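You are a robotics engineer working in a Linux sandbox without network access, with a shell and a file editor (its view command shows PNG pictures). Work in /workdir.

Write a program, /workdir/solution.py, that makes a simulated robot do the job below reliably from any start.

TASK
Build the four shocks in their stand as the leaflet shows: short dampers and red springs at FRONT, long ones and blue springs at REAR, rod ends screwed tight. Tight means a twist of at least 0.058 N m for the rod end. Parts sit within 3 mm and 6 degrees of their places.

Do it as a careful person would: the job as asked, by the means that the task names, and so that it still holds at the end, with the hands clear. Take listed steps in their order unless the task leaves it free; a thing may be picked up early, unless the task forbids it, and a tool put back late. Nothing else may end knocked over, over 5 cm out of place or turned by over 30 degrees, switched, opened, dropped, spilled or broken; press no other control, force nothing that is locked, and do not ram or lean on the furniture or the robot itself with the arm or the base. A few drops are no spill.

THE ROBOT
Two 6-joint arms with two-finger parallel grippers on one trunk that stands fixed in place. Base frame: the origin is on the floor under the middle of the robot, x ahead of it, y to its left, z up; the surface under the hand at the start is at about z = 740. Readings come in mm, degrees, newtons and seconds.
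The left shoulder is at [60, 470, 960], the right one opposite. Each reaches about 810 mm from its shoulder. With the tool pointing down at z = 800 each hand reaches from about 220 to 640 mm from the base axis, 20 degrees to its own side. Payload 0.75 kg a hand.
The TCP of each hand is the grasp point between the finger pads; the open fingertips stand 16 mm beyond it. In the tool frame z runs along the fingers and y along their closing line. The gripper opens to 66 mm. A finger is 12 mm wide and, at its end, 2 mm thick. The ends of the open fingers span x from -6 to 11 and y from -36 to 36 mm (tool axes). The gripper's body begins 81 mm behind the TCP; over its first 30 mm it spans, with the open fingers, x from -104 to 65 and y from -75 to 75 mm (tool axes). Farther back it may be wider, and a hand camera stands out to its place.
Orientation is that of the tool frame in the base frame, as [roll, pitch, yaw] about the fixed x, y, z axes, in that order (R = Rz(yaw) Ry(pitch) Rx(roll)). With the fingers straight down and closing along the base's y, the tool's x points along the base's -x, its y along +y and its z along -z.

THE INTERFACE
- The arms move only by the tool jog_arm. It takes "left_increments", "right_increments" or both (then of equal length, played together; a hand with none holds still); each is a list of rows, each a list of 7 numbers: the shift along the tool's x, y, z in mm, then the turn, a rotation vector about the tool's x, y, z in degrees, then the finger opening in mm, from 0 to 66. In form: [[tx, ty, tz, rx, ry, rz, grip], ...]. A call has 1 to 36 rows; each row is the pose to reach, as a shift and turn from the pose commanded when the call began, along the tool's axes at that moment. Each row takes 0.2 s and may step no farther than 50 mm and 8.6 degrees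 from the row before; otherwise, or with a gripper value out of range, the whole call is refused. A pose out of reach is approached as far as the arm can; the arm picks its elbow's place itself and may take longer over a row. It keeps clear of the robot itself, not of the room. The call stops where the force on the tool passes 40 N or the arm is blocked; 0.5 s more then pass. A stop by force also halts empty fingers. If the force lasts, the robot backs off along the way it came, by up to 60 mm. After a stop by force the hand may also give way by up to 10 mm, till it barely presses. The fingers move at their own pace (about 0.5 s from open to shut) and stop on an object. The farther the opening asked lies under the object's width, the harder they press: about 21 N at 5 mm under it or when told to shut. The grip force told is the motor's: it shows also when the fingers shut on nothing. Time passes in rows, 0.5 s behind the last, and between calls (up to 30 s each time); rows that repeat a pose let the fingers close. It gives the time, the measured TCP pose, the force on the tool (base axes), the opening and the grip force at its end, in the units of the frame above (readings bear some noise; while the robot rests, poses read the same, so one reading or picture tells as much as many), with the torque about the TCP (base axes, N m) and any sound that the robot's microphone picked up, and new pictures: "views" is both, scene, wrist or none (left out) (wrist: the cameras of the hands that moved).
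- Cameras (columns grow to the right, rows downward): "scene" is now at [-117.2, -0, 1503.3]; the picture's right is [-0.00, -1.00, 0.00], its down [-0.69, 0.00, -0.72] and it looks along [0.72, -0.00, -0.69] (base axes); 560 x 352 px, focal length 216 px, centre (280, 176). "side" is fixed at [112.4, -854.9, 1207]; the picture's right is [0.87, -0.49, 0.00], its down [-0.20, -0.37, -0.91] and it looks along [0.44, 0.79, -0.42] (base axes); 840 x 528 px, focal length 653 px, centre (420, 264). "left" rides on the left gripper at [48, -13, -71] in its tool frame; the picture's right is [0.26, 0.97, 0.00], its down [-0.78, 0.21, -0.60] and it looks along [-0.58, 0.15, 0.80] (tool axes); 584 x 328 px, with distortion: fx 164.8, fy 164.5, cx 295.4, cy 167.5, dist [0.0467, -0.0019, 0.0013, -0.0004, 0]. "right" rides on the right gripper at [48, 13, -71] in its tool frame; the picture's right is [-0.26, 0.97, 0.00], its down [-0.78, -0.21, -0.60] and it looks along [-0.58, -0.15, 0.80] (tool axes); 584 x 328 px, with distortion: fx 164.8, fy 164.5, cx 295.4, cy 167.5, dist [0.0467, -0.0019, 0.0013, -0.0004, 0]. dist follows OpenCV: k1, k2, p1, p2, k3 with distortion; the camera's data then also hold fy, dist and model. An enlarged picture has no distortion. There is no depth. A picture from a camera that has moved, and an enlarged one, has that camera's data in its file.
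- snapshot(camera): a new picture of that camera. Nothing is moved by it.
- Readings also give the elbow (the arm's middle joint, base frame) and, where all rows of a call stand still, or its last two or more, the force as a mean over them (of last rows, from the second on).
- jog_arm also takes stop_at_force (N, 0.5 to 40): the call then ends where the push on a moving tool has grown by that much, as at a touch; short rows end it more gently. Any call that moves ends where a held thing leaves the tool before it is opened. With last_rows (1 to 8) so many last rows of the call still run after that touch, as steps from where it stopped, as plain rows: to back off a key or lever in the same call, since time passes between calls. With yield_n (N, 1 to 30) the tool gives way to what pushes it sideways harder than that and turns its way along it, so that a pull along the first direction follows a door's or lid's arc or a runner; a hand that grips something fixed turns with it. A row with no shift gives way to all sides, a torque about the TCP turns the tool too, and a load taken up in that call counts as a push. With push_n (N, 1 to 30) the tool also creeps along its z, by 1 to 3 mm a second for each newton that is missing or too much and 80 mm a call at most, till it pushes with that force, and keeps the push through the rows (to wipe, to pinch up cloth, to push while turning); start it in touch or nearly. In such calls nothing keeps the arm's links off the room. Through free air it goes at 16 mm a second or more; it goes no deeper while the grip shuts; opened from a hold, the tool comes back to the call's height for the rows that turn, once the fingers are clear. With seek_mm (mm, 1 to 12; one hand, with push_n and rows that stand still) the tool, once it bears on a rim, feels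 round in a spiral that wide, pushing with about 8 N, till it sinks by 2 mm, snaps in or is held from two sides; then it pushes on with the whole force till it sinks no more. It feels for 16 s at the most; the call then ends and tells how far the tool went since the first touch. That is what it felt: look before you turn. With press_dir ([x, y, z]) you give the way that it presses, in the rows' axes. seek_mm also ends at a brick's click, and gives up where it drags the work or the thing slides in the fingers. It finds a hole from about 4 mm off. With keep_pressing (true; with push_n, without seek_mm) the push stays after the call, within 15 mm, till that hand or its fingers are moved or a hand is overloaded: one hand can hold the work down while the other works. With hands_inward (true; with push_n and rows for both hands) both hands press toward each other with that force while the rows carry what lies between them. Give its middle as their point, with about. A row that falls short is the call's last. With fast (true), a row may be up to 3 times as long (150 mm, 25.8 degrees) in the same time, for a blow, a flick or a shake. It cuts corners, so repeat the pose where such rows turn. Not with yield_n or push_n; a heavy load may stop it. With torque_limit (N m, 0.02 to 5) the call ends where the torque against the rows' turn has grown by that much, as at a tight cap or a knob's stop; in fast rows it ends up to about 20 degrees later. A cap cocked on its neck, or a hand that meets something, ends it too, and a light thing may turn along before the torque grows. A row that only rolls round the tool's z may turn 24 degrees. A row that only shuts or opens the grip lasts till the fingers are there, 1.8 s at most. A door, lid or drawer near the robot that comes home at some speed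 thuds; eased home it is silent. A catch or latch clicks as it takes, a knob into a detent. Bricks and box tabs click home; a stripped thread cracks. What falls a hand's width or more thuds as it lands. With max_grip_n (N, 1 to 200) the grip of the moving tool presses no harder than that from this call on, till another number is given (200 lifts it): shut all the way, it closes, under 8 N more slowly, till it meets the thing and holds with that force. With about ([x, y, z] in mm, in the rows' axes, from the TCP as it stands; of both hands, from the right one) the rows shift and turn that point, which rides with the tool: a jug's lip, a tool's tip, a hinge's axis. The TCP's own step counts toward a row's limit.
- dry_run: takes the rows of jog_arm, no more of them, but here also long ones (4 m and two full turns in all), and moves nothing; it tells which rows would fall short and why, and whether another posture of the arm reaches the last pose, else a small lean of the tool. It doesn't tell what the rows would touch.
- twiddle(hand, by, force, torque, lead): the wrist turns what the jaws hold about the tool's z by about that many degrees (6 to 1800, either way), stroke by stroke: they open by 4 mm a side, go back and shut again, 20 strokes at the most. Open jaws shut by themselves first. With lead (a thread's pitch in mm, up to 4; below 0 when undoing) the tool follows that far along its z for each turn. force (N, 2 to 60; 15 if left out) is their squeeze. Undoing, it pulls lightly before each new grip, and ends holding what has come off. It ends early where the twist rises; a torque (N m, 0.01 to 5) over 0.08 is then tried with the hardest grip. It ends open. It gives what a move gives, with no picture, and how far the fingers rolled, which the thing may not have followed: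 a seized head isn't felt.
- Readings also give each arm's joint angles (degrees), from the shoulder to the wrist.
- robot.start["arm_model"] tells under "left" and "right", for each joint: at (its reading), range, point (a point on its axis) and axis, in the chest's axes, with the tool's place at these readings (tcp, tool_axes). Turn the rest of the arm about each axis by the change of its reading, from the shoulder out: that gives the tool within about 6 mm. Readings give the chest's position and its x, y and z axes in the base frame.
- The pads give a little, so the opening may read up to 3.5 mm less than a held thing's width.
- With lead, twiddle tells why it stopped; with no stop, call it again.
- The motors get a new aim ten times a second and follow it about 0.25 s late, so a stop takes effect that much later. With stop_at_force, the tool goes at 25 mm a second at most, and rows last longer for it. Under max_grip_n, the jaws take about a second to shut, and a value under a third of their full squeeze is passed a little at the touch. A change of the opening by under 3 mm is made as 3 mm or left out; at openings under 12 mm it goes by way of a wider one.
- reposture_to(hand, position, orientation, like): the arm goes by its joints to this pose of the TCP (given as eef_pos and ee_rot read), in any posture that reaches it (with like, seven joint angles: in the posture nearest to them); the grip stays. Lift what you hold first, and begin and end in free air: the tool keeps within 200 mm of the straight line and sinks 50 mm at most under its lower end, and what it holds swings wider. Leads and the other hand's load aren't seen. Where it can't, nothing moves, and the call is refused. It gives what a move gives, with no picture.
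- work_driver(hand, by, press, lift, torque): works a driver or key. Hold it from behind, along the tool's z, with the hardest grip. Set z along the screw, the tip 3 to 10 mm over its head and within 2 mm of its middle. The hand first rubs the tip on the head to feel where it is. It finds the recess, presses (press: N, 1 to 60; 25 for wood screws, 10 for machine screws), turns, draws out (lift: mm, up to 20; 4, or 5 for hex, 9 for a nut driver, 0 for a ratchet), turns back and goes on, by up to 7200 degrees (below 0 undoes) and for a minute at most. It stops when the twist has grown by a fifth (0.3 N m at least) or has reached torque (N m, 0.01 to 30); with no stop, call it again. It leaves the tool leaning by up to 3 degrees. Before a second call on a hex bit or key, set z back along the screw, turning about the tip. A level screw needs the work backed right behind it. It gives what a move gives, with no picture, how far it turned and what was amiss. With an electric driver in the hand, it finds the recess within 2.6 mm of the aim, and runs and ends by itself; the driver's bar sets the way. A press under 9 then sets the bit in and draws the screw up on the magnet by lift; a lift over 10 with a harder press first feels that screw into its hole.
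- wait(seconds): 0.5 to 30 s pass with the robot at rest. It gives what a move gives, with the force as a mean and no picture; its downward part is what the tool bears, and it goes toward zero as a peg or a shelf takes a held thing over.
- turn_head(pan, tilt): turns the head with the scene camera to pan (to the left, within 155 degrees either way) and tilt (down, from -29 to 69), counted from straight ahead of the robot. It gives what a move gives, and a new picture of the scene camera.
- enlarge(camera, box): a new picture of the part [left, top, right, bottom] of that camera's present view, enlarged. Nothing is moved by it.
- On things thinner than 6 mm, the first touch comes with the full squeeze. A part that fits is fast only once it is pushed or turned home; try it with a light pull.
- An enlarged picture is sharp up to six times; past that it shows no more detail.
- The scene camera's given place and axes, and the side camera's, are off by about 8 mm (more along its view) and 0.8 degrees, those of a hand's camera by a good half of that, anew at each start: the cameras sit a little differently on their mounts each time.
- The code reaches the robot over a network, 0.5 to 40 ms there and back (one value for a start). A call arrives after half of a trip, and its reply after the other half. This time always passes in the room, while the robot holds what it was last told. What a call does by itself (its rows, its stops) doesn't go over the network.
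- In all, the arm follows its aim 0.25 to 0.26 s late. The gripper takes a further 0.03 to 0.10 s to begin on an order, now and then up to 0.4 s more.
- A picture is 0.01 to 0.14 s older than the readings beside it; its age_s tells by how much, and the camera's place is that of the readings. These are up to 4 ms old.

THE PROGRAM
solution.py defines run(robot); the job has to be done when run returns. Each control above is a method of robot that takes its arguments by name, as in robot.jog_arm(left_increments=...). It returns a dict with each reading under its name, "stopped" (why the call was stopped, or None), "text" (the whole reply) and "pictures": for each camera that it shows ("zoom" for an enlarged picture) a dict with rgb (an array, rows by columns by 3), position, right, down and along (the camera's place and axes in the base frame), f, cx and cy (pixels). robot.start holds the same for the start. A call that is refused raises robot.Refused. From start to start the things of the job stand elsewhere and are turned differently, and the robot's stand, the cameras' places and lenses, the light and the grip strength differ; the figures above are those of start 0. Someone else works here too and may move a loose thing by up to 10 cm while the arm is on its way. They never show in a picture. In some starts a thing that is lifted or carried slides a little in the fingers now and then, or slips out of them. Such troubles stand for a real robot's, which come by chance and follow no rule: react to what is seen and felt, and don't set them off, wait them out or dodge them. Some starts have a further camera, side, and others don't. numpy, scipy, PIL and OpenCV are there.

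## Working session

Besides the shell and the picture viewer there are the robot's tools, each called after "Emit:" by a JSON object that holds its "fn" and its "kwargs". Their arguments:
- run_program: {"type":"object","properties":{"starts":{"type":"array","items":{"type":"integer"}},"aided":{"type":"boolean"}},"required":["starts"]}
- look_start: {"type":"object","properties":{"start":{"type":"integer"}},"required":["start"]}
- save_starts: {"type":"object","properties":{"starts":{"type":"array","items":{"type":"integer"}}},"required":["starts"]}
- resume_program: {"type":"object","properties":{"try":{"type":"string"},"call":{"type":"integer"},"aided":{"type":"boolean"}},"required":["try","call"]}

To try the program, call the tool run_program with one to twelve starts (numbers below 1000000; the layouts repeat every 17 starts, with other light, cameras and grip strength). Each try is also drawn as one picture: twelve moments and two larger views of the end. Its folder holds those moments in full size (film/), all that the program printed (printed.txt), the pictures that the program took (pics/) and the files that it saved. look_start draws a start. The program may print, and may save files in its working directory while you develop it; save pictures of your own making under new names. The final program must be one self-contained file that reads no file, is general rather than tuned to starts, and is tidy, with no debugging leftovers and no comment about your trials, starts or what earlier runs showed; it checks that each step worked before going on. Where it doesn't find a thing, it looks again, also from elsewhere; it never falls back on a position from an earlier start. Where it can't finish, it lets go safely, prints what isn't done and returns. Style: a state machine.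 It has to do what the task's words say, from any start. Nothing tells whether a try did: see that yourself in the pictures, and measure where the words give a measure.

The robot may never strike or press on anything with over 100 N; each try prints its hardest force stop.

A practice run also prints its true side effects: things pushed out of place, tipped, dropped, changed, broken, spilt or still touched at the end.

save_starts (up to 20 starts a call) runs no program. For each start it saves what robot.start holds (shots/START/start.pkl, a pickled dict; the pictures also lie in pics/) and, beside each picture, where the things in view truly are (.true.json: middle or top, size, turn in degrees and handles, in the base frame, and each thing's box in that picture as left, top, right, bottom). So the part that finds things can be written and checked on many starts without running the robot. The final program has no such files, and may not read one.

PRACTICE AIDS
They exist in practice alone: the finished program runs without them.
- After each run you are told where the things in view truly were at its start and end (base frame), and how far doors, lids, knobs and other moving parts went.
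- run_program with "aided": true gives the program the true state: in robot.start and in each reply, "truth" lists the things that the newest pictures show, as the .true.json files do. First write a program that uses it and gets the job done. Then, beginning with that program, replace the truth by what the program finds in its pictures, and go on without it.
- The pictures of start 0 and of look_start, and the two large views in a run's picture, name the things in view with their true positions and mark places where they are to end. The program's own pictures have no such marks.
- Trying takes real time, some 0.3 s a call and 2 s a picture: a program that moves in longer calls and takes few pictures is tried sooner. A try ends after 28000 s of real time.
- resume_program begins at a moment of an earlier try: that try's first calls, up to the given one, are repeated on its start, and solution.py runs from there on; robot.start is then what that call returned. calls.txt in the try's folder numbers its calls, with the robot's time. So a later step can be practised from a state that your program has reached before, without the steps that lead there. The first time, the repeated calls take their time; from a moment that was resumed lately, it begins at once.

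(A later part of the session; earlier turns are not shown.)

Emit:
{"fn": "run_program", "kwargs": {"starts": [105,111,114,115,116,117,118,119]}}

```text
start 105: the program ran to its end; ended at 3274 s after 2690 calls; force stops 0; side effects: none; picture: runs/064_start105/film.png
truly, at the start (base frame, mm): short damper middle [605.0, 248.0, 801.0], turned -100.0 degrees; red spring middle [645.0, 128.0, 769.0], turned -111.0 degrees; spring cup middle [712.0, -239.0, 747.0], turned 115.0 degrees; short damper middle [606.0, 344.0, 801.0], turned -93.0 degrees; red spring middle [503.0, 310.0, 769.0], turned 16.0 degrees; spring cup middle [496.0, 50.0, 747.0], turned 97.0 degrees; long damper middle [605.0, 296.0, 809.0], turned -86.0 degrees; blue spring middle [425.0, 101.0, 777.0], turned 51.0 degrees; spring cup middle [389.0, -129.0, 747.0], turned 166.0 degrees; long damper middle [604.0, 200.0, 809.0], turned -79.0 degrees; blue spring middle [468.0, 249.0, 777.0], turned 110.0 degrees; spring cup middle [518.0, -366.0, 747.0], turned 93.0 degrees; rod end middle [573.0, -176.0, 766.0], turned -80.0 degrees; rod end middle [597.0, -200.0, 759.0], turned 76.0 degrees; rod end middle [631.0, -299.0, 759.0], turned -52.0 degrees; rod end middle [625.0, -433.0, 745.0], turned 135.0 degrees
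truly, at the end (base frame, mm): short damper middle [555.0, 84.0, 805.0], turned -94.0 degrees; red spring middle [555.0, 84.0, 814.0], turned -82.0 degrees; spring cup middle [555.0, -84.0, 862.0], turned 176.0 degrees; short damper middle [555.0, 28.0, 805.0], turned -94.0 degrees; red spring middle [555.0, 28.0, 814.0], turned -163.0 degrees; spring cup middle [555.0, 84.0, 846.0], turned 126.0 degrees; long damper middle [555.0, -84.0, 813.0], turned -92.0 degrees; blue spring middle [555.0, -83.0, 822.0], turned 56.0 degrees; spring cup middle [555.0, 28.0, 846.0], turned -156.0 degrees; long damper middle [555.0, -28.0, 813.0], turned -93.0 degrees; blue spring middle [555.0, -28.0, 822.0], turned -6.0 degrees; spring cup middle [555.0, -28.0, 862.0], turned 27.0 degrees; rod end middle [555.0, -84.0, 881.0], turned -53.0 degrees; rod end middle [555.0, -28.0, 881.0], turned 106.0 degrees; rod end middle [555.0, 28.0, 865.0], turned 10.0 degrees; rod end middle [555.0, 84.0, 865.0], turned 51.0 degrees
hops 28 calls 2690 1765 s cpu 142 mem 360 ['pick the rod end is not where it was'] [] []

start 111: the program ran to its end; ended at 3263 s after 2724 calls; force stops 1, the hardest at 40 N; side effects: none; picture: runs/064_start111/film.png
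truly, at the start (base frame, mm): short damper middle [577.0, 307.0, 801.0], turned -107.0 degrees; red spring middle [596.0, 176.0, 769.0], turned -132.0 degrees; spring cup middle [611.0, -16.0, 747.0], turned 43.0 degrees; short damper middle [591.0, 402.0, 801.0], turned -100.0 degrees; red spring middle [474.0, 404.0, 769.0], turned 18.0 degrees; spring cup middle [406.0, 73.0, 747.0], turned 103.0 degrees; long damper middle [584.0, 355.0, 809.0], turned -93.0 degrees; blue spring middle [598.0, 118.0, 777.0], turned -97.0 degrees; spring cup middle [353.0, -209.0, 747.0], turned 39.0 degrees; long damper middle [570.0, 260.0, 809.0], turned -86.0 degrees; blue spring middle [443.0, 345.0, 777.0], turned 141.0 degrees; spring cup middle [499.0, -317.0, 747.0], turned 11.0 degrees; rod end middle [576.0, -97.0, 745.0], turned -165.0 degrees; rod end middle [643.0, -217.0, 766.0], turned -111.0 degrees; rod end middle [629.0, -257.0, 766.0], turned -101.0 degrees; rod end middle [604.0, -301.0, 759.0], turned -152.0 degrees
truly, at the end (base frame, mm): short damper middle [505.0, 78.0, 805.0], turned -90.0 degrees; red spring middle [505.0, 77.0, 814.0], turned -85.0 degrees; spring cup middle [505.0, 21.0, 862.0], turned 136.0 degrees; short damper middle [505.0, 134.0, 805.0], turned -93.0 degrees; red spring middle [505.0, 134.0, 814.0], turned 57.0 degrees; spring cup middle [504.0, -35.0, 862.0], turned 86.0 degrees; long damper middle [505.0, 22.0, 813.0], turned -92.0 degrees; blue spring middle [505.0, 22.0, 822.0], turned -44.0 degrees; spring cup middle [506.0, 78.0, 846.0], turned -56.0 degrees; long damper middle [505.0, -34.0, 813.0], turned -90.0 degrees; blue spring middle [505.0, -34.0, 822.0], turned -60.0 degrees; spring cup middle [505.0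, 134.0, 846.0], turned 55.0 degrees; rod end middle [505.0, 134.0, 865.0], turned -137.0 degrees; rod end middle [505.0, 78.0, 865.0], turned 40.0 degrees; rod end middle [505.0, -34.0, 881.0], turned -63.0 degrees; rod end middle [505.0, 22.0, 881.0], turned -134.0 degrees
hops 28 calls 2724 1794 s cpu 144 mem 364 ['pick the cup is not where it was', 'place the rod end has slid too far in the fingers', 'carry the right arm was held up: stopped in row 17 (right hand): the force on the '] ['STOPPED 1436 stopped in row 17 (right hand): the force on the tool passed its limit at 40 N (the readings are '] []

start 114: the program ran to its end; ended at 1179 s after 1556 calls; force stops 0; side effects: none; picture: runs/064_start114/film.png
truly, at the start (base frame, mm): short damper middle [568.0, 148.0, 801.0], turned -97.0 degrees; red spring middle [466.0, 200.0, 769.0], turned 94.0 degrees; spring cup middle [369.0, -395.0, 747.0], turned -72.0 degrees; short damper middle [564.0, 244.0, 801.0], turned -90.0 degrees; red spring middle [567.0, 418.0, 769.0], turned 130.0 degrees; spring cup middle [399.0, 4.0, 747.0], turned -110.0 degrees; long damper middle [566.0, 196.0, 809.0], turned -83.0 degrees; blue spring middle [348.0, 76.0, 777.0], turned 47.0 degrees; spring cup middle [498.0, -188.0, 747.0], turned 66.0 degrees; long damper middle [569.0, 100.0, 809.0], turned -76.0 degrees; blue spring middle [514.0, 329.0, 777.0], turned 152.0 degrees; spring cup middle [417.0, -321.0, 747.0], turned -69.0 degrees; rod end middle [586.0, -163.0, 745.0], turned -162.0 degrees; rod end middle [593.0, -242.0, 766.0], turned -94.0 degrees; rod end middle [575.0, -294.0, 759.0], turned -6.0 degrees; rod end middle [562.0, -367.0, 745.0], turned 19.0 degrees
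truly, at the end (base frame, mm): short damper middle [505.0, 84.0, 805.0], turned -89.0 degrees; red spring middle [466.0, 200.0, 769.0], turned 94.0 degrees; spring cup middle [369.0, -395.0, 747.0], turned -72.0 degrees; short damper middle [505.0, 28.0, 805.0], turned -90.0 degrees; red spring middle [567.0, 418.0, 769.0], turned 130.0 degrees; spring cup middle [399.0, 4.0, 747.0], turned -110.0 degrees; long damper middle [593.0, -12.0, 751.0], turned 101.0 degrees; blue spring middle [348.0, 76.0, 777.0], turned 47.0 degrees; spring cup middle [355.0, -69.0, 747.0], turned 84.0 degrees; long damper middle [505.0, -28.0, 813.0], turned -89.0 degrees; blue spring middle [514.0, 329.0, 777.0], turned 152.0 degrees; spring cup middle [417.0, -321.0, 747.0], turned -69.0 degrees; rod end middle [422.0, -144.0, 745.0], turned -172.0 degrees; rod end middle [593.0, -242.0, 766.0], turned -94.0 degrees; rod end middle [575.0, -294.0, 759.0], turned -6.0 degrees; rod end middle [562.0, -367.0, 745.0], turned 19.0 degrees
Not done: shock 1 from the front lacks its spring, cup, rod end.
Not done: shock 2 from the front lacks its spring, cup, rod end.
Not done: shock 3 from the front lacks its spring, cup, rod end.
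Not done: shock 4 from the front lacks its damper, spring, cup, rod end.
hops 18 calls 1556 1058 s cpu 294 mem 509 ['carry the long damper has left the fingers', 'pick the long damper is not where it was'] ["SOUND 368 heard: thud ['run', 'run', 'recover', 'squeeze']"] []

start 115: the program ran to its end; ended at 2948 s after 2333 calls; force stops 0; side effects: none; picture: runs/064_start115/film.png
truly, at the start (base frame, mm): short damper middle [618.0, 170.0, 801.0], turned -90.0 degrees; red spring middle [460.0, 184.0, 769.0], turned -67.0 degrees; spring cup middle [595.0, -106.0, 747.0], turned -141.0 degrees; short damper middle [602.0, 265.0, 801.0], turned -83.0 degrees; red spring middle [503.0, 386.0, 769.0], turned -2.0 degrees; spring cup middle [613.0, -50.0, 747.0], turned 101.0 degrees; long damper middle [610.0, 217.0, 809.0], turned -76.0 degrees; blue spring middle [400.0, 124.0, 777.0], turned 80.0 degrees; spring cup middle [371.0, -222.0, 747.0], turned 12.0 degrees; long damper middle [626.0, 123.0, 809.0], turned -69.0 degrees; blue spring middle [380.0, 322.0, 777.0], turned 102.0 degrees; spring cup middle [645.0, -302.0, 747.0], turned 177.0 degrees; rod end middle [527.0, -253.0, 766.0], turned -110.0 degrees; rod end middle [521.0, -295.0, 766.0], turned -100.0 degrees; rod end middle [472.0, -347.0, 747.0], turned 51.0 degrees; rod end middle [510.0, -378.0, 766.0], turned -80.0 degrees
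truly, at the end (base frame, mm): short damper middle [505.0, 84.0, 805.0], turned -90.0 degrees; red spring middle [505.0, 84.0, 814.0], turned -69.0 degrees; spring cup middle [505.0, 28.0, 846.0], turned 171.0 degrees; short damper middle [505.0, 28.0, 805.0], turned -91.0 degrees; red spring middle [505.0, 28.0, 814.0], turned 114.0 degrees; spring cup middle [505.0, -84.0, 862.0], turned 60.0 degrees; long damper middle [505.0, -84.0, 813.0], turned -93.0 degrees; blue spring middle [505.0, -28.0, 822.0], turned 76.0 degrees; spring cup middle [505.0, 84.0, 846.0], turned -159.0 degrees; long damper middle [505.0, -28.0, 813.0], turned -92.0 degrees; blue spring middle [505.0, -84.0, 822.0], turned -169.0 degrees; spring cup middle [505.0, -28.0, 862.0], turned -106.0 degrees; rod end middle [505.0, -28.0, 881.0], turned -47.0 degrees; rod end middle [505.0, -84.0, 881.0], turned -55.0 degrees; rod end middle [505.0, 28.0, 865.0], turned -147.0 degrees; rod end middle [505.0, 84.0, 865.0], turned 44.0 degrees
hops 22 calls 2333 1601 s cpu 108 mem 331 [] [] []

start 116: the program ran to its end; ended at 3082 s after 2584 calls; force stops 0; side effects: none; picture: runs/064_start116/film.png
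truly, at the start (base frame, mm): short damper middle [606.0, 223.0, 801.0], turned -102.0 degrees; red spring middle [405.0, 235.0, 769.0], turned -50.0 degrees; spring cup middle [441.0, -3.0, 747.0], turned 111.0 degrees; short damper middle [611.0, 319.0, 801.0], turned -95.0 degrees; red spring middle [541.0, 408.0, 769.0], turned -47.0 degrees; spring cup middle [368.0, 30.0, 747.0], turned 40.0 degrees; long damper middle [609.0, 271.0, 809.0], turned -88.0 degrees; blue spring middle [528.0, 207.0, 777.0], turned 27.0 degrees; spring cup middle [614.0, -119.0, 747.0], turned -18.0 degrees; long damper middle [603.0, 175.0, 809.0], turned -81.0 degrees; blue spring middle [349.0, 176.0, 777.0], turned 84.0 degrees; spring cup middle [405.0, -244.0, 747.0], turned -101.0 degrees; rod end middle [535.0, -191.0, 766.0], turned -118.0 degrees; rod end middle [536.0, -237.0, 759.0], turned -170.0 degrees; rod end middle [512.0, -272.0, 766.0], turned -98.0 degrees; rod end middle [591.0, -396.0, 745.0], turned 81.0 degrees
truly, at the end (base frame, mm): short damper middle [505.0, 28.0, 805.0], turned -92.0 degrees; red spring middle [505.0, 28.0, 814.0], turned 92.0 degrees; spring cup middle [505.0, -84.0, 862.0], turned 85.0 degrees; short damper middle [505.0, 84.0, 805.0], turned -90.0 degrees; red spring middle [505.0, 84.0, 814.0], turned -63.0 degrees; spring cup middle [505.0, 84.0, 846.0], turned 87.0 degrees; long damper middle [505.0, -28.0, 813.0], turned -90.0 degrees; blue spring middle [504.0, -84.0, 822.0], turned 55.0 degrees; spring cup middle [505.0, -28.0, 862.0], turned -32.0 degrees; long damper middle [505.0, -84.0, 813.0], turned -94.0 degrees; blue spring middle [505.0, -29.0, 822.0], turned -3.0 degrees; spring cup middle [505.0, 28.0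, 846.0], turned 32.0 degrees; rod end middle [505.0, 84.0, 865.0], turned 24.0 degrees; rod end middle [505.0, -28.0, 881.0], turned 128.0 degrees; rod end middle [505.0, -84.0, 881.0], turned -68.0 degrees; rod end middle [505.0, 28.0, 865.0], turned -64.0 degrees
hops 25 calls 2584 1718 s cpu 117 mem 316 [] [] []

start 117: the program ran to its end; ended at 2866 s after 2312 calls; force stops 0; side effects: none; picture: runs/064_start117/film.png
truly, at the start (base frame, mm): short damper middle [569.0, 220.0, 801.0], turned -111.0 degrees; red spring middle [445.0, 241.0, 769.0], turned -101.0 degrees; spring cup middle [574.0, -54.0, 747.0], turned 89.0 degrees; short damper middle [589.0, 314.0, 801.0], turned -104.0 degrees; red spring middle [480.0, 347.0, 769.0], turned -9.0 degrees; spring cup middle [435.0, -255.0, 747.0], turned -145.0 degrees; long damper middle [579.0, 267.0, 809.0], turned -97.0 degrees; blue spring middle [348.0, 80.0, 777.0], turned 37.0 degrees; spring cup middle [481.0, -306.0, 747.0], turned -163.0 degrees; long damper middle [558.0, 173.0, 809.0], turned -90.0 degrees; blue spring middle [409.0, 158.0, 777.0], turned 114.0 degrees; spring cup middle [363.0, -373.0, 747.0], turned -34.0 degrees; rod end middle [570.0, -168.0, 745.0], turned 71.0 degrees; rod end middle [588.0, -321.0, 766.0], turned -94.0 degrees; rod end middle [587.0, -363.0, 766.0], turned -84.0 degrees; rod end middle [586.0, -405.0, 766.0], turned -74.0 degrees
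truly, at the end (base frame, mm): short damper middle [505.0, 34.0, 805.0], turned -93.0 degrees; red spring middle [505.0, 33.0, 814.0], turned -37.0 degrees; spring cup middle [505.0, -78.0, 862.0], turned 84.0 degrees; short damper middle [505.0, -22.0, 805.0], turned -93.0 degrees; red spring middle [505.0, -22.0, 814.0], turned 107.0 degrees; spring cup middle [505.0, -22.0, 846.0], turned -39.0 degrees; long damper middle [505.0, -78.0, 813.0], turned -92.0 degrees; blue spring middle [505.0, -78.0, 822.0], turned -5.0 degrees; spring cup middle [505.0, -134.0, 862.0], turned -97.0 degrees; long damper middle [505.0, -134.0, 813.0], turned -94.0 degrees; blue spring middle [505.0, -134.0, 822.0], turned 167.0 degrees; spring cup middle [505.0, 34.0, 846.0], turned 141.0 degrees; rod end middle [505.0, 34.0, 865.0], turned 24.0 degrees; rod end middle [505.0, -22.0, 865.0], turned -47.0 degrees; rod end middle [505.0, -134.0, 881.0], turned -62.0 degrees; rod end middle [505.0, -78.0, 881.0], turned -54.0 degrees
hops 22 calls 2312 1564 s cpu 93 mem 316 [] [] []

start 118: the program ran to its end; ended at 2940 s after 2382 calls; force stops 0; side effects: none; picture: runs/064_start118/film.png
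truly, at the start (base frame, mm): short damper middle [563.0, 230.0, 801.0], turned -110.0 degrees; red spring middle [383.0, 235.0, 769.0], turned -79.0 degrees; spring cup middle [459.0, -351.0, 747.0], turned -62.0 degrees; short damper middle [582.0, 325.0, 801.0], turned -103.0 degrees; red spring middle [500.0, 396.0, 769.0], turned -14.0 degrees; spring cup middle [535.0, -193.0, 747.0], turned -132.0 degrees; long damper middle [572.0, 277.0, 809.0], turned -96.0 degrees; blue spring middle [377.0, 136.0, 777.0], turned 45.0 degrees; spring cup middle [406.0, 7.0, 747.0], turned 88.0 degrees; long damper middle [553.0, 183.0, 809.0], turned -89.0 degrees; blue spring middle [417.0, 189.0, 777.0], turned 112.0 degrees; spring cup middle [710.0, -220.0, 747.0], turned -35.0 degrees; rod end middle [588.0, -82.0, 745.0], turned 66.0 degrees; rod end middle [570.0, -293.0, 766.0], turned -81.0 degrees; rod end middle [578.0, -334.0, 766.0], turned -71.0 degrees; rod end middle [602.0, -371.0, 759.0], turned 120.0 degrees
truly, at the end (base frame, mm): short damper middle [505.0, 84.0, 805.0], turned -94.0 degrees; red spring middle [505.0, 29.0, 814.0], turned 60.0 degrees; spring cup middle [505.0, 85.0, 846.0], turned 88.0 degrees; short damper middle [505.0, 28.0, 805.0], turned -94.0 degrees; red spring middle [505.0, 84.0, 814.0], turned -59.0 degrees; spring cup middle [505.0, -28.0, 862.0], turned -178.0 degrees; long damper middle [505.0, -28.0, 813.0], turned -94.0 degrees; blue spring middle [505.0, -28.0, 822.0], turned -23.0 degrees; spring cup middle [505.0, -84.0, 862.0], turned 84.0 degrees; long damper middle [505.0, -84.0, 813.0], turned -94.0 degrees; blue spring middle [505.0, -83.0, 822.0], turned 172.0 degrees; spring cup middle [505.0,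 28.0, 846.0], turned -31.0 degrees; rod end middle [505.0, 84.0, 865.0], turned -130.0 degrees; rod end middle [505.0, -28.0, 881.0], turned -49.0 degrees; rod end middle [505.0, -84.0, 881.0], turned -62.0 degrees; rod end middle [505.0, 28.0, 865.0], turned 42.0 degrees
hops 22 calls 2382 1639 s cpu 97 mem 348 [] [] []

start 119: the program ran to its end; ended at 3092 s after 2523 calls; force stops 0; side effects: none; picture: runs/064_start119/film.png
truly, at the start (base frame, mm): short damper middle [596.0, 191.0, 801.0], turned -100.0 degrees; red spring middle [484.0, 225.0, 769.0], turned -122.0 degrees; spring cup middle [481.0, -481.0, 747.0], turned -16.0 degrees; short damper middle [597.0, 287.0, 801.0], turned -93.0 degrees; red spring middle [359.0, 242.0, 769.0], turned -51.0 degrees; spring cup middle [553.0, -74.0, 747.0], turned 103.0 degrees; long damper middle [596.0, 239.0, 809.0], turned -86.0 degrees; blue spring middle [400.0, 164.0, 777.0], turned 67.0 degrees; spring cup middle [305.0, -265.0, 747.0], turned -77.0 degrees; long damper middle [595.0, 143.0, 809.0], turned -79.0 degrees; blue spring middle [509.0, 155.0, 777.0], turned 105.0 degrees; spring cup middle [447.0, -57.0, 747.0], turned -5.0 degrees; rod end middle [545.0, -289.0, 766.0], turned -97.0 degrees; rod end middle [549.0, -331.0, 766.0], turned -87.0 degrees; rod end middle [553.0, -372.0, 766.0], turned -77.0 degrees; rod end middle [579.0, -476.0, 745.0], turned -148.0 degrees
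truly, at the end (base frame, mm): short damper middle [505.0, 34.0, 805.0], turned -93.0 degrees; red spring middle [506.0, 34.0, 814.0], turned -156.0 degrees; spring cup middle [505.0, -134.0, 862.0], turned 67.0 degrees; short damper middle [505.0, -22.0, 805.0], turned -92.0 degrees; red spring middle [505.0, -22.0, 814.0], turned 140.0 degrees; spring cup middle [505.0, -79.0, 862.0], turned -77.0 degrees; long damper middle [505.0, -78.0, 813.0], turned -90.0 degrees; blue spring middle [505.0, -78.0, 822.0], turned 13.0 degrees; spring cup middle [505.0, -21.0, 846.0], turned 50.0 degrees; long damper middle [505.0, -134.0, 813.0], turned -94.0 degrees; blue spring middle [504.0, -134.0, 822.0], turned 54.0 degrees; spring cup middle [505.0, 34.0, 846.0], turned 54.0 degrees; rod end middle [505.0, -78.0, 881.0], turned -63.0 degrees; rod end middle [505.0, -134.0, 881.0], turned -82.0 degrees; rod end middle [505.0, -22.0, 865.0], turned -160.0 degrees; rod end middle [505.0, 34.0, 865.0], turned 12.0 degrees
hops 21 calls 2523 1692 s cpu 88 mem 308 [] [] []
```

```bash
cd /workdir; cp -r src keep/src064; grep -v "^ guide\|^wide\|^watch" runs/064_start114/notes.txt | cut -c1-230
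```

```text
calibrated 10 (-0.9,-0.4,0.0,3.2,2.9,-1.0) (9.9,-3.0,-0.7)
calibrated 10 (0.1,0.2,-0.3,-0.1,-0.9,1.0) (-2.2,-0.5,1.9)
gone []
gone []
gone []
gone []
gone []
search 10 []
  parts D(565,195,68) d(567,147,60) d(564,243,60) D(569,99,68) c(399,3,7) S(347,75,36) c(498,-187,7) s(465,199,29) c(417,-320,7) c(369,-394,6) e(593,-242,26) e_(562,-366,4) e_(585,-164,6) e_(575,-293,18) s(567,418,28) S(513,328,37
HOP 1 e_(587,-169) RP4+0 98/30>128/30(430,-149)_ c58 @216
sight 0.63 0.70 (3.0,-5.9,-1.4) (-123.3,-29.5,125.8)
HOP 2 D(569,99) L -13/50>-15/50#2 c7 @220
sight 0.86 0.84 (1.2,-0.2,-0.3) (0.0,-0.0,-0.0)
reach 0.71
grip 18.1
carried 18.1
gauge 0.99 0.94 (-1.0,0.3,1.3) (-0.1,0.5,11.7)
gauge 0.93 0.93 (0.3,0.1,0.7) (0.1,0.3,1.5)
depth 15.2 23:(0.0,0.2,1.9)(0.2,0.0,-15.2)
open 42.1
check 0.88 0.78 (-0.1,0.4,0.1) (-0.4,-0.1,0.0)
HOP 3 D(565,195) L -80/40>-82/40#1 c39 @283
sight 0.76 0.76 (0.3,0.7,0.0) (-0.0,0.0,0.0)
reach 0.30
grip 18.1
carried 18.1
gauge 0.88 0.86 (0.8,0.6,0.1) (-0.2,-0.5,8.8)
gauge 0.96 0.97 (0.6,-1.1,0.3) (0.2,-0.4,3.4)
depth 15.2 34:(-1.2,-0.1,2.1)(6.7,-3.2,-15.2)
open 42.1
check 0.90 0.91 (-0.2,-0.0,-0.3) (0.0,-0.2,-0.0)
HOP 4 D(505,28) R 8/45>8/45#3 c5 @354
sight 0.85 0.84 (0.3,-0.1,-0.5) (0.0,-0.0,0.0)
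reach 0.45
grip 18.1
carried 2.7
TROUBLE carry the long damper has left the fingers
SOUND 368 heard: thud ['run', 'run', 'recover', 'squeeze']
gone []
gone []
gone []
search 6 []
  parts d(567,147,60) d(564,243,60) c(399,3,7) S(347,75,36) c(498,-187,7) s(465,199,29) c(417,-320,7) c(369,-394,6) e(593,-242,26) e_(562,-366,4) e_(586,-163,4) e_(575,-293,18) s(567,418,28) S(513,328,37) D_(597,-31,10)
HOP 5 D_(601,-30) RN 75/50>75/50(601,0)_ c95 @472
sight 0.51 0.66 (0.0,-1.6,1.3) (-46.3,-11.9,4.0)
HOP 6 D_(601,-32) RN 75/50>75/50(601,-2)_ c97 @476
sight 0.49 0.69 (0.2,0.8,-0.4) (-11.6,-2.9,0.7)
TROUBLE pick the long damper is not where it was
gone []
gone []
gone []
gone []
gone []
search 10 [('long damper', 1)]
  parts d(564,244,60) c(399,3,7) d(567,148,60) c(498,-187,7) S(347,75,36) s(465,199,29) c(417,-320,7) c(369,-394,6) e(593,-241,26) e_(563,-366,4) e_(585,-164,6) e(549,-42,12) s(567,417,28) S(513,328,37)
HOP 7 e_(587,-169) RP4+0 -82/-20>45/-20(362,-197)_ c58 @655
sight 0.89 0.78 (2.9,-6.1,-1.4) (116.6,50.1,125.9)
HOP 8 d(567,148) L -36/20>-37/20#0 c1 @659
sight 0.71 0.67 (0.2,0.7,-0.3) (0.0,0.0,-0.0)
reach 0.67
grip 18.1
carried 18.1
gauge 0.79 0.86 (0.0,0.0,-0.2) (-0.3,-0.1,-8.7)
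gauge 0.91 0.91 (-0.2,0.1,-0.0) (-0.0,0.0,-1.1)
depth 15.0 23:(0.0,-0.2,1.3)(1.3,0.1,-15.0)
open 42.1
check 0.87 0.74 (0.1,-0.2,-1.0) (0.6,1.1,0.0)
HOP 9 d(564,244) L 1/40>0/40#1 c5 @718
sight 0.72 0.84 (1.2,0.6,-0.3) (0.0,0.0,0.0)
reach 0.81
grip 18.1
carried 18.1
gauge 0.99 0.96 (0.1,0.7,0.2) (0.5,-0.5,-2.0)
depth 15.2 22:(0.3,0.1,1.3)(0.7,0.5,-15.2)
open 42.1
check 0.82 0.85 (0.1,0.6,-0.6) (-0.2,1.0,-0.0)
gone []
gone []
gone []
gone []
gone []
search 10 [('long damper', 1)]
  parts c(399,3,7) e(593,-242,25) c(498,-187,7) S(514,329,36) S(348,75,36) s(465,199,29) c(417,-320,6) c(369,-394,6) e_(563,-367,4) e_(586,-163,5) e(549,-42,12) s(567,418,28)
gone []
gone []
gone []
gone []
search 8 []
  parts S(513,328,36) c(498,-187,7) s(465,199,28) c(417,-320,7) s(567,417,28) e(593,-242,26) e_(575,-293,18) c_(368,-394,9) e_(586,-163,5) e_(562,-366,4) D_(598,-31,10) c(399,3,6) S(347,75,36)
HOP 12 D_(601,-30) RN -120/-30>-120/-30(601,0)_ c97 @1081
sight 0.65 0.73 (-0.2,0.2,0.7) (11.6,3.1,-0.5)
reach 2.1
gone []
gone []
gone []
search 6 []
  parts S(513,328,36) c(498,-187,7) s(465,199,28) c(417,-320,7) s(567,417,28) e(593,-242,26) e_(575,-293,18) c_(368,-394,9) e_(586,-163,5) e_(562,-366,4) c(399,3,6) S(347,75,36) D_(593,-12,10)
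HOP 13 c(498,-187) R 36/-10>53/-10(355,-70) c14 @1196
sight 0.91 0.94 (-0.3,-0.2,0.2) (0.0,-0.0,-0.5)
reach 0.84
grip 23.8
carried 23.8
gauge 0.85 0.92 (0.0,0.0,-0.3) (0.3,-0.3,0.0)
depth -0.36 15:(1.1,-0.4,1.7)(1.1,-0.3,0.4)
open 47.8
check 0.96 0.93 (0.7,1.1,-0.3) (-0.1,-0.7,-0.0)
HOP 14 e_(584,-157) R 106/30>105/30(355,-140)_ c54 @1242
sight 0.62 0.71 (0.2,0.6,-0.6) (-0.0,-0.0,1.7)
HOP 15 e_(584,-157) RP19+0 90/20>82/20(420,-140)_ c67 @1246
sight 0.80 0.71 (0.2,-0.5,-0.0) (-0.0,-0.0,0.0)
reach 0.30
grip 12.4
carried 12.4
laid 0.44
open 45.6
gone []
search 2 []
  parts S(513,328,36) s(465,199,28) c(417,-320,7) s(567,417,28) e(593,-242,26) e_(575,-293,18) c_(368,-394,9) e_(562,-366,4) c(399,3,6) S(347,75,36) D_(593,-12,10) c(355,-68,7) e_(422,-144,4)
gone []
gone []
gone []
search 6 []
  parts c(399,3,7) e_(422,-144,4) c(355,-68,7) e(593,-242,25) S(514,329,36) S(348,75,36) s(465,199,29) c(417,-320,6) c(369,-394,6) e_(563,-366,4) s(567,417,28) D_(593,-12,10) e_(575,-293,18)
gone []
gone []
gone []
gone []
search 8 []
  parts S(513,328,36) s(465,199,28) c(417,-320,7) e(593,-242,26) s(567,417,28) e_(575,-293,18) e_(422,-143,4) c_(368,-394,9) c(355,-69,7) e_(562,-366,4) D_(593,-12,10) c(399,3,6) S(347,75,37)
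```

```bash
cd /workdir; cat src/f_plan.py
```

```text
# ---------------------------------------------------------------- planning

TILTS = np.arange(-150.0, 151.0, 5.0)     # of the fingers against a part's axis
SPINS = np.arange(-180.0, 180.0, 7.5)     # of the fingers round it
STROKE = 90.0
SPOTS = stack(np.array([290.0, 355.0, 420.0])[:, None], np.arange(-280.0, 281.0, 70.0), 0).reshape(-1, 3)
NEVER = 1000.0
PINCH_OPENING = 34
NUDGE, NUDGE_OPENING = 30.0, 7


class Hop(namedtuple("Hop", "cost arm part grasp goal slot pinch aside", defaults=[NEVER] + [None] * 6 + [0.0])):
    """One pick and place: the tool's attitude in the part's frame, the part as it is to end, and its slot if any.

    A pinch, given as the height on the part's axis, is a grasp that lets the part turn in the fingers; it may
    have the pads aside by some mm, for room.
    """

    def waist(self):
        return self.pinch or self.part.waist

    def opening(self):
        return PINCH_OPENING if self.pinch else self.part.opening

    def grasp_pose(self):
        R = self.part.R @ self.grasp
        return pads_at(self.part.at(self.waist()), R, self.part.floor()) + self.aside * heading(azimuth(R)), R


class Nudge(Hop):
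    """A push along the floor towards the goal, with the fingers nearly shut."""

    def opening(self):
        return NUDGE_OPENING

    def way(self):
        return unit((self.goal.p - self.part.p) * [1, 1, 0])

    def grasp_pose(self):
        R = self.part.R @ self.grasp
        return behind(self.part, self.way(), R), R


def behind(part, way, R):
    """The TCP that puts the fingertips just off the floor and just behind the part, for a push that way."""
    body, floor = np.concatenate(part.hull()), part.floor()
    p = pads_at(np.r_[part.at(part.height / 2)[:2], floor], R, floor + 1.5)
    fingers = np.concatenate(finger_points(NUDGE_OPENING)) @ R.mT + p[..., None, :]
    front = np.where(fingers[..., 2] < body[:, 2].max() + 3, fingers @ way, -np.inf).max(-1)
    return p - (front - (body @ way).min() + 4)[..., None] * way


def pads_at(point, R, floor=0.0):
    """The TCP that puts the pads at the point, or higher where the fingertips would touch the floor."""
    dip = 5 * np.abs(R[..., 2, 2]) + 5.3 * np.abs(R[..., 2, 0])
    return point + np.maximum(floor + 0.8 + dip - point[2], 0)[..., None] * Z - R @ PAD


def posture_cost(arm, p, R):
    """Grows as the arm nears a joint limit, full stretch or a straight wrist."""
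    q = arm.joints(p, R)
    room = stack(arm.margin(q) / 10, (q[..., 2] - 12) / 24, (q[..., 4] - 12) / 18).min(-1)
    return np.where(room > 0.15, 10 * np.clip(1 - room, 0, 1) ** 2, NEVER) + np.abs(q[..., 3]) / 90 + np.abs(q[..., 5]) / 120


def access_cost(arm, obstacles, p, R, gap, floor, leeway=0.0):
    """Cost of coming straight down to each pose from over the obstacles and working there with that opening."""
    cost = posture_cost(arm, p, R)
    for lift in np.linspace(0, max(obstacles.ceiling() - floor, 20), 4)[1:]:
        fit = cost < NEVER
        cost[fit] = np.maximum(cost[fit], posture_cost(arm, p[fit] + lift * Z, R[fit]))
    fit, hand, floor = cost < NEVER, gripper_points(gap), min(floor, STAND_TOP)
    if fit.any():
        heights = R[fit][:, 2] @ hand.T + p[fit][:, 2:] + np.where(hand[:, 2] > -10, 7, -1) - floor
        room = np.min([obstacles.room(p[fit], R[fit], gap, floor) + leeway, heights.min(1),
                       1.5 * obstacles.peg_room(p[fit], R[fit], gap) + leeway / 3], 0)
        cost[fit] += np.where(room > 1.0, 14 * np.clip(1 - room / 8, 0, 1) ** 2, NEVER)
    return cost


def grasps(part):
    """The tool's attitudes in the part's frame, by tilt and spin; a rod end is held by its rim or by its faces."""
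    return attitude(SPINS[::12] if part.kind == "rod end" else SPINS, TILTS[:, None])


def alike(part, cost):
    """For each grasp, the least cost among the grasps that hold the part in the same way."""
    if part.round:
        return np.broadcast_to(cost.min(-1, keepdims=True), cost.shape)
    return np.minimum(cost, np.roll(cost, cost.shape[-1] // 2, -1))


def hold_costs(arm, obstacles, part, attitudes=None):
    """Cost, by attitude and grasp, of working on the part where it is; the attitudes turn it round its waist."""
    tools = (part.R[None] if attitudes is None else attitudes)[:, None, None] @ grasps(part)
    usable = (np.abs(tools[..., 2, 1]) < 0.1) & (tools[..., 2, 2] < -0.3)
    cost = np.full(usable.shape, NEVER)
    if usable.any():
        _, first, index = np.unique(np.round(tools[usable].reshape(-1, 9) @ np.sqrt(np.arange(2, 11)) ** 3, 5), True, True)
        R, floor = tools[usable][first], part.floor()
        cost[usable] = access_cost(arm, obstacles, pads_at(part.at(part.waist), R, floor), R, part.opening, floor)[index]
    return cost


def slot_costs(arm, obstacles, part):
    """Attitudes of a part at its place in the stand, and the cost of each grasp; a rod end needs room for a stroke."""
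    attitudes = rot_z(SPINS) if part.kind == "rod end" else part.R[None]
    cost = hold_costs(arm, obstacles, part, attitudes)
    if part.kind == "rod end":
        sweep = np.array([np.roll(cost, k, 0) for k in range(int(STROKE / 7.5) + 1)])
        cost = 0.7 * sweep.max(0) + 0.3 * sweep.mean(0) + NEVER * (sweep.max(0) >= NEVER) + [0, 25, 0, 25]
    if part.kind == "damper":
        cost = np.max([np.roll(cost, k, -1) for k in (-1, 0, 1)], 0)
    cost = cost + 0.25 * np.minimum(np.max([np.roll(cost, k, 1) for k in (-2, -1, 1, 2)], 0) - cost, 20).clip(0)
    backward = np.where((TILTS < -20) & (part.kind == "damper"), 25, NEVER)
    steep = np.where(part.kind == "rod end", 15 * (TILTS > 50), 0)
    return attitudes, cost + np.where(TILTS < 15, backward, ((TILTS - 32) / 14) ** 2 + steep)[:, None]


class Planner:
    """Chooses the next pick and place, by way of free slots or of the mat where one grasp does not do.

    With leeway (mm), pinches and nudges may come that much nearer to obstacles, whose outlines have a margin.
    """

    def __init__(self, arms, bench, failed, leeway):
        self.arms, self.bench, self.failed, self.leeway, self.memo = arms, bench, failed, leeway, {}

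    def remembered(self, function, part, *arguments):
        key = function.__name__, part if part.kind == "damper" else str(part), arguments
        if key not in self.memo:
            self.memo[key] = function(part, *arguments)
        return self.memo[key]

    def surroundings(self, part, later):
        """The obstacles without that part; if later, with the shocks as they will stand when it is due."""
        kinds = KINDS[:KINDS.index(part.kind)] if later else []
        return self.bench.obstacles(part, more=[self.bench.due(index, kind) for index in range(4) for kind in kinds])

    def shunned(self, part, tools):
        """Extra cost of the tool's attitudes that are like those of failed tries on the same spot."""
        tried = [R for point, R in self.failed if norm(point - part.at(part.middle)) < 15]
        return sum((12 * np.exp((np.sum(tools * R, (-1, -2)) - 3) / 0.15) for R in tried), np.zeros(tools.shape[:-2]))

    def access(self, hop):
        """The cost of reaching the hop's grasp, with the part as it is known now."""
        p, R = hop.grasp_pose()
        return access_cost(hop.arm, self.bench.obstacles(hop.part), p[None], R[None], hop.opening(), hop.part.floor(), 3.0)[0]

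    def slot_options(self, part, index):
        """The poses of the part in that slot, and the cost by arm, pose and grasp."""
        goal = self.bench.due(index, part.kind, part.long if part.kind == "damper" else None)
        tables = [slot_costs(arm, self.surroundings(part, True), goal) for arm in self.arms]
        attitudes, costs = tables[0][0], np.array([cost for _, cost in tables])
        return [(goal, R, index) for R in attitudes], costs + self.shunned(goal, attitudes[:, None, None] @ grasps(goal))

    def free_spots(self, reach=36.0):
        obstacles = self.bench.obstacles()
        around = np.concatenate([ring(radius, 5) for radius in np.arange(reach, 10, -18)])
        return [spot for spot in SPOTS if obstacles.clearance(around + spot) > 10]

    def stations(self, part, upright):
        """Places where the part may wait, like slot_options."""
        rests, options = part.rests()[:1 if upright else None], []
        if part.kind == "damper":
            options = [self.remembered(self.slot_options, part, index) for index in self.bench.vacant()]
            rests = [(height, rot_z(SPINS[::2]) @ part.R) for height, _ in rests[1:]]
        obstacles = self.surroundings(part if part.kind == "damper" else Part(part.kind, part.long), True)
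        for spot in self.free_spots(36 if upright else max(36, part.waist)):
            for height, attitudes in rests:
                goal = part.resting(spot + height * Z, attitudes[0])
                goal.p[:2] += (spot - goal.at(part.waist))[:2]
                costs = np.array([hold_costs(arm, obstacles, goal, attitudes) for arm in self.arms])
                costs += self.shunned(goal, attitudes[:, None, None] @ grasps(goal)) + 2 * (spot[0] < 300)
                options.append(([(goal, R, None) for R in attitudes], costs))
        return options

    def route(self, part, fetch=False, later=False):
        """The first hop of the part's cheapest way into the stand; if fetch, a hop to a place where it can wait."""
        bench, hop_cost = self.bench, 25 if part.kind == "damper" else 12
        options = [self.remembered(self.slot_options, part, index) for index in bench.wanting(part) if bench.parked(index) in (None, part)]
        if not options:
            return Hop()
        faces = np.array([0, 3, 0, 3]) if part.kind == "rod end" else 0
        start = np.array([hold_costs(arm, self.surroundings(part, later), part)[0] for arm in self.arms])
        start += faces + self.shunned(part, part.R @ grasps(part))
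        places, costs = sum((item[0] for item in options), []), np.concatenate([item[1] for item in options], 1)
        onward = alike(part, costs.min(1))
        options = self.remembered(self.stations, part, part.upright()) if fetch or (start + onward).min() > hop_cost + 3 else []
        costs = costs + NEVER * fetch
        if options:
            waiting = np.concatenate([item[1] for item in options], 1)
            for _ in range(3):
                via = waiting + ((waiting + faces + onward[:, None]).min((0, 2, 3)) + hop_cost)[:, None, None]
                onward = np.minimum(onward, alike(part, via.min(1)))
            places, costs = places + sum((item[0] for item in options), []), np.concatenate([costs, via], 1)
        total = start + alike(part, costs.min(1))
        side, tilt, spin = np.unravel_index(total.argmin(), total.shape)
        choice = np.where(alike(part, np.arange(total.shape[-1]) != spin), np.inf, costs[side, :, tilt])
        place, turned = np.unravel_index(choice.argmin(), choice.shape)
        (goal, R, slot), held = places[place], grasps(part)[tilt]
        goal = goal.resting(goal.at(part.waist), R @ held[turned] @ held[spin].T, part.waist)
        return Hop(total.min(), self.arms[side], part, held[spin], goal, slot)

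    def pinch(self, part, obstacles):
        """A hop that brings a lying rod end out into the open, gripped any way round."""
        tools, floor, best = attitude(SPINS, TILTS[np.abs(TILTS - 5) < 48, None]), part.floor(), Hop()
        spots, crosswise = self.free_spots(), np.abs(tools[..., 1] @ part.R[:, 2])
        awkward = 10 * crosswise * np.sqrt(1 - crosswise ** 2) + 2 * crosswise + self.shunned(part, tools)
        for arm, waist, aside in itertools.product(self.arms, (12.5, 4.0, 19.0), (0.0, -3.5, 3.5)):
            point = part.at(waist)
            p = pads_at(point, tools, floor) + aside * heading(SPINS)
            start = access_cost(arm, obstacles, p, tools, PINCH_OPENING, floor, self.leeway) + awkward
            start += (waist != 12.5) * (2 + NEVER * (crosswise > 0.4)) + abs(aside)
            for spot in sorted(spots, key=lambda spot: norm(spot - [365, -arm.mirror * 170, 0]))[:3 * (start.min() < best.cost)]:
                there = spot + (point[2] - floor) * Z
                end = access_cost(arm, obstacles, pads_at(there, tools), tools, PINCH_OPENING, 0)
                total = start + end.min(1, keepdims=True)
                lean, spin = np.unravel_index(total.argmin(), total.shape)
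                if total.min() < best.cost:
                    grasp = part.R.T @ tools[lean, spin]
                    goal = part.resting(there, tools[lean, end[lean].argmin()] @ grasp.T, waist)
                    best = Hop(total.min(), arm, part, grasp, goal, None, waist, aside)
        return best

    def hardship(self, part, obstacles):
        """How hard it is to get at the part where it lies."""
        far = min(norm((part.p - arm.shoulder)[:2]) for arm in self.arms)
        costs = [hold_costs(arm, obstacles, part).min() for arm in self.arms]
        costs += [self.pinch(part, obstacles).cost + 10] if part.kind == "rod end" else []
        return min(40, *costs) + max(abs(far - 450) - 120, 0) / 4 + max(far - 680, 0)

    def nudge(self, part):
        """A hop that pushes a low part to where it is easier to get at; a damper's tab also turns as it rolls."""
        bench, floor, beads, best = self.bench, part.floor(), part.beads(), Hop()
        obstacles, tools = bench.obstacles(part), attitude(SPINS[::2], np.arange(-30.0, 61.0, 10.0)[:, None]).reshape(-1, 3, 3)
        before = self.hardship(part, obstacles)
        for way in heading(SPINS[::2]):
            goal = part.moved(part.p + NUDGE * way, part.R)
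            goal.p[2] += min(bench.floor(goal.at(part.middle)) - floor, 0)
            track = beads[:, None, :3] + np.arange(8, NUDGE, 4)[:, None] * way
            pegs = norm((track[:, :, None] - obstacles.pegs)[..., :2]).min((1, 2), initial=np.inf) - obstacles.PEG
            if (np.minimum(obstacles.clearance(track, floor), pegs) < np.minimum(beads[:, 3], obstacles.ROOM) - 1.5 - self.leeway).any():
                continue
            rolling = 12 * norm(np.cross(way, part.R[:, 2])) ** 4 * (part.kind == "damper")
            gain, start = before - self.hardship(goal, obstacles) + rolling, behind(part, way, tools)
            for arm in self.arms * int(gain > 5):
                cost = np.max([access_cost(arm, obstacles, start + step * way, tools, NUDGE_OPENING, floor, self.leeway)
                               for step in np.linspace(0, NUDGE + 4, 5)], 0)
                cost += 8 * np.abs(tools[..., 1] @ way) + self.shunned(part, tools) + 20 * ramp(gain, 40, 0)
                if cost.min() < best.cost:
                    best = Nudge(cost.min(), arm, part, part.R.T @ tools[cost.argmin()], goal)
        return best

    def put_away(self, arm):
        """A hop that ends with a held damper in a vacant slot, or else with the part at rest on a free spot of the mat."""
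        part, obstacles, best = arm.held, self.bench.obstacles(), Hop(np.inf)
        for index, flip in itertools.product(self.bench.vacant(), (0, 180) if part.kind == "damper" else ()):
            goal = self.bench.due(index, "damper", part.long)
            goal.R = rot_z(flip) @ goal.R
            R = goal.R @ part.seat[1].T
            cost = access_cost(arm, obstacles, (goal.p - R @ part.seat[0])[None], R[None], part.opening, 0)[0] + self.shunned(goal, R)
            if cost < min(best.cost, 24):
                best = Hop(cost, arm, part, part.seat[1].T, goal, index)
        if best.arm:
            return best
        tools = attitude(SPINS, TILTS[np.abs(TILTS - 5) < 53, None])
        tilt = angle(tools @ part.seat[1][:, 2], Z)
        unrest = np.minimum(np.abs(tilt - 90), tilt + NEVER * (part.kind == "damper"))
        points = part.in_hand() @ tools.mT
        for spot in SPOTS:
            p = spot - points[..., 2].min(-1)[..., None] * Z
            cost = access_cost(arm, obstacles, p, tools, PINCH_OPENING, 0) + unrest / 2 + norm(spot - [355, -arm.mirror * 100, 0]) / 40
            cost += 5 * (obstacles.ROOM - obstacles.clearance(points + p[..., None, :]))
            cost += 2 * (obstacles.ROOM - obstacles.clearance(spread(part.height / 2 + 25, 12.0) + spot + 5 * Z))
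            pick = np.unravel_index(cost.argmin(), cost.shape)
            if cost.min() < best.cost:
                goal = part.moved(p[pick] + tools[pick] @ part.seat[0], tools[pick] @ part.seat[1])
                best = Hop(cost.min(), arm, part, part.seat[1].T, goal, None, part.waist)
        return best

    def turning(self, index):
        """The hand and the stroke with which the rod end in that slot is best turned."""
        part = self.bench.shocks[index][-1]
        places, costs = self.slot_options(part, index)
        side, place, tilt, spin = np.unravel_index(costs.argmin(), costs.shape)
        goal, R, _ = places[place]
        return Hop(costs.min(), self.arms[side], part, grasps(part)[tilt, spin], goal.moved(goal.p, R), index)

    def way_out(self, part, fetch=False):
        """The part's route; where that is poor, a pinch of a lying rod end or a nudge of a low part."""
        hop = self.route(part, fetch)
        if hop.cost > 50 and part.kind == "rod end" and not part.upright():
            pinch = self.pinch(part, self.bench.obstacles(part))
            hop = pinch._replace(cost=50 + pinch.cost) if 50 + pinch.cost < hop.cost else hop
        if hop.cost > 90 and (part.kind == "cup" or not part.upright()):
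            nudge = self.nudge(part)
            hop = nudge._replace(cost=90 + nudge.cost / 5) if nudge.arm and 90 + nudge.cost / 5 < hop.cost else hop
        return hop

    def next_hop(self, kind):
        """The next hop towards mounting a part of that kind, or None."""
        bench = self.bench
        spare = [part for part in bench.loose if part.kind != "damper"]
        if kind == "damper":
            for part in spare:
                if bench.stand_slabs()[0].aside(part.p) < 170 and part.p[0] > bench.stand[0][0] - 50:
                    later = self.route(part, later=True).cost
                    hop = self.way_out(part, fetch=True) if later > 15 else Hop()
                    if hop.cost < min(later - 3, NEVER):
                        return hop
        due = [part for part in bench.loose if part.kind == kind]
        if kind == "damper":
            due = [part for part in due if part.long] or due
        hop = min((self.way_out(part) for part in due), key=lambda hop: hop.cost, default=Hop())
        if hop.cost < NEVER:
            return hop
        goals = due + [bench.due(index, kind) for part in due for index in bench.wanting(part)]
        distances = {part: min((part.distance(goal) for goal in goals if goal is not part), default=np.inf) for part in spare}
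        near = [part for part in spare if distances[part] < (110 if norm((SPOTS - part.at(part.waist))[:, :2]).min() > 10 else 45)]
        hops = (self.way_out(part, fetch=True) for part in sorted(near, key=distances.get))
        return next((hop for hop in hops if hop.cost < NEVER), None)
```

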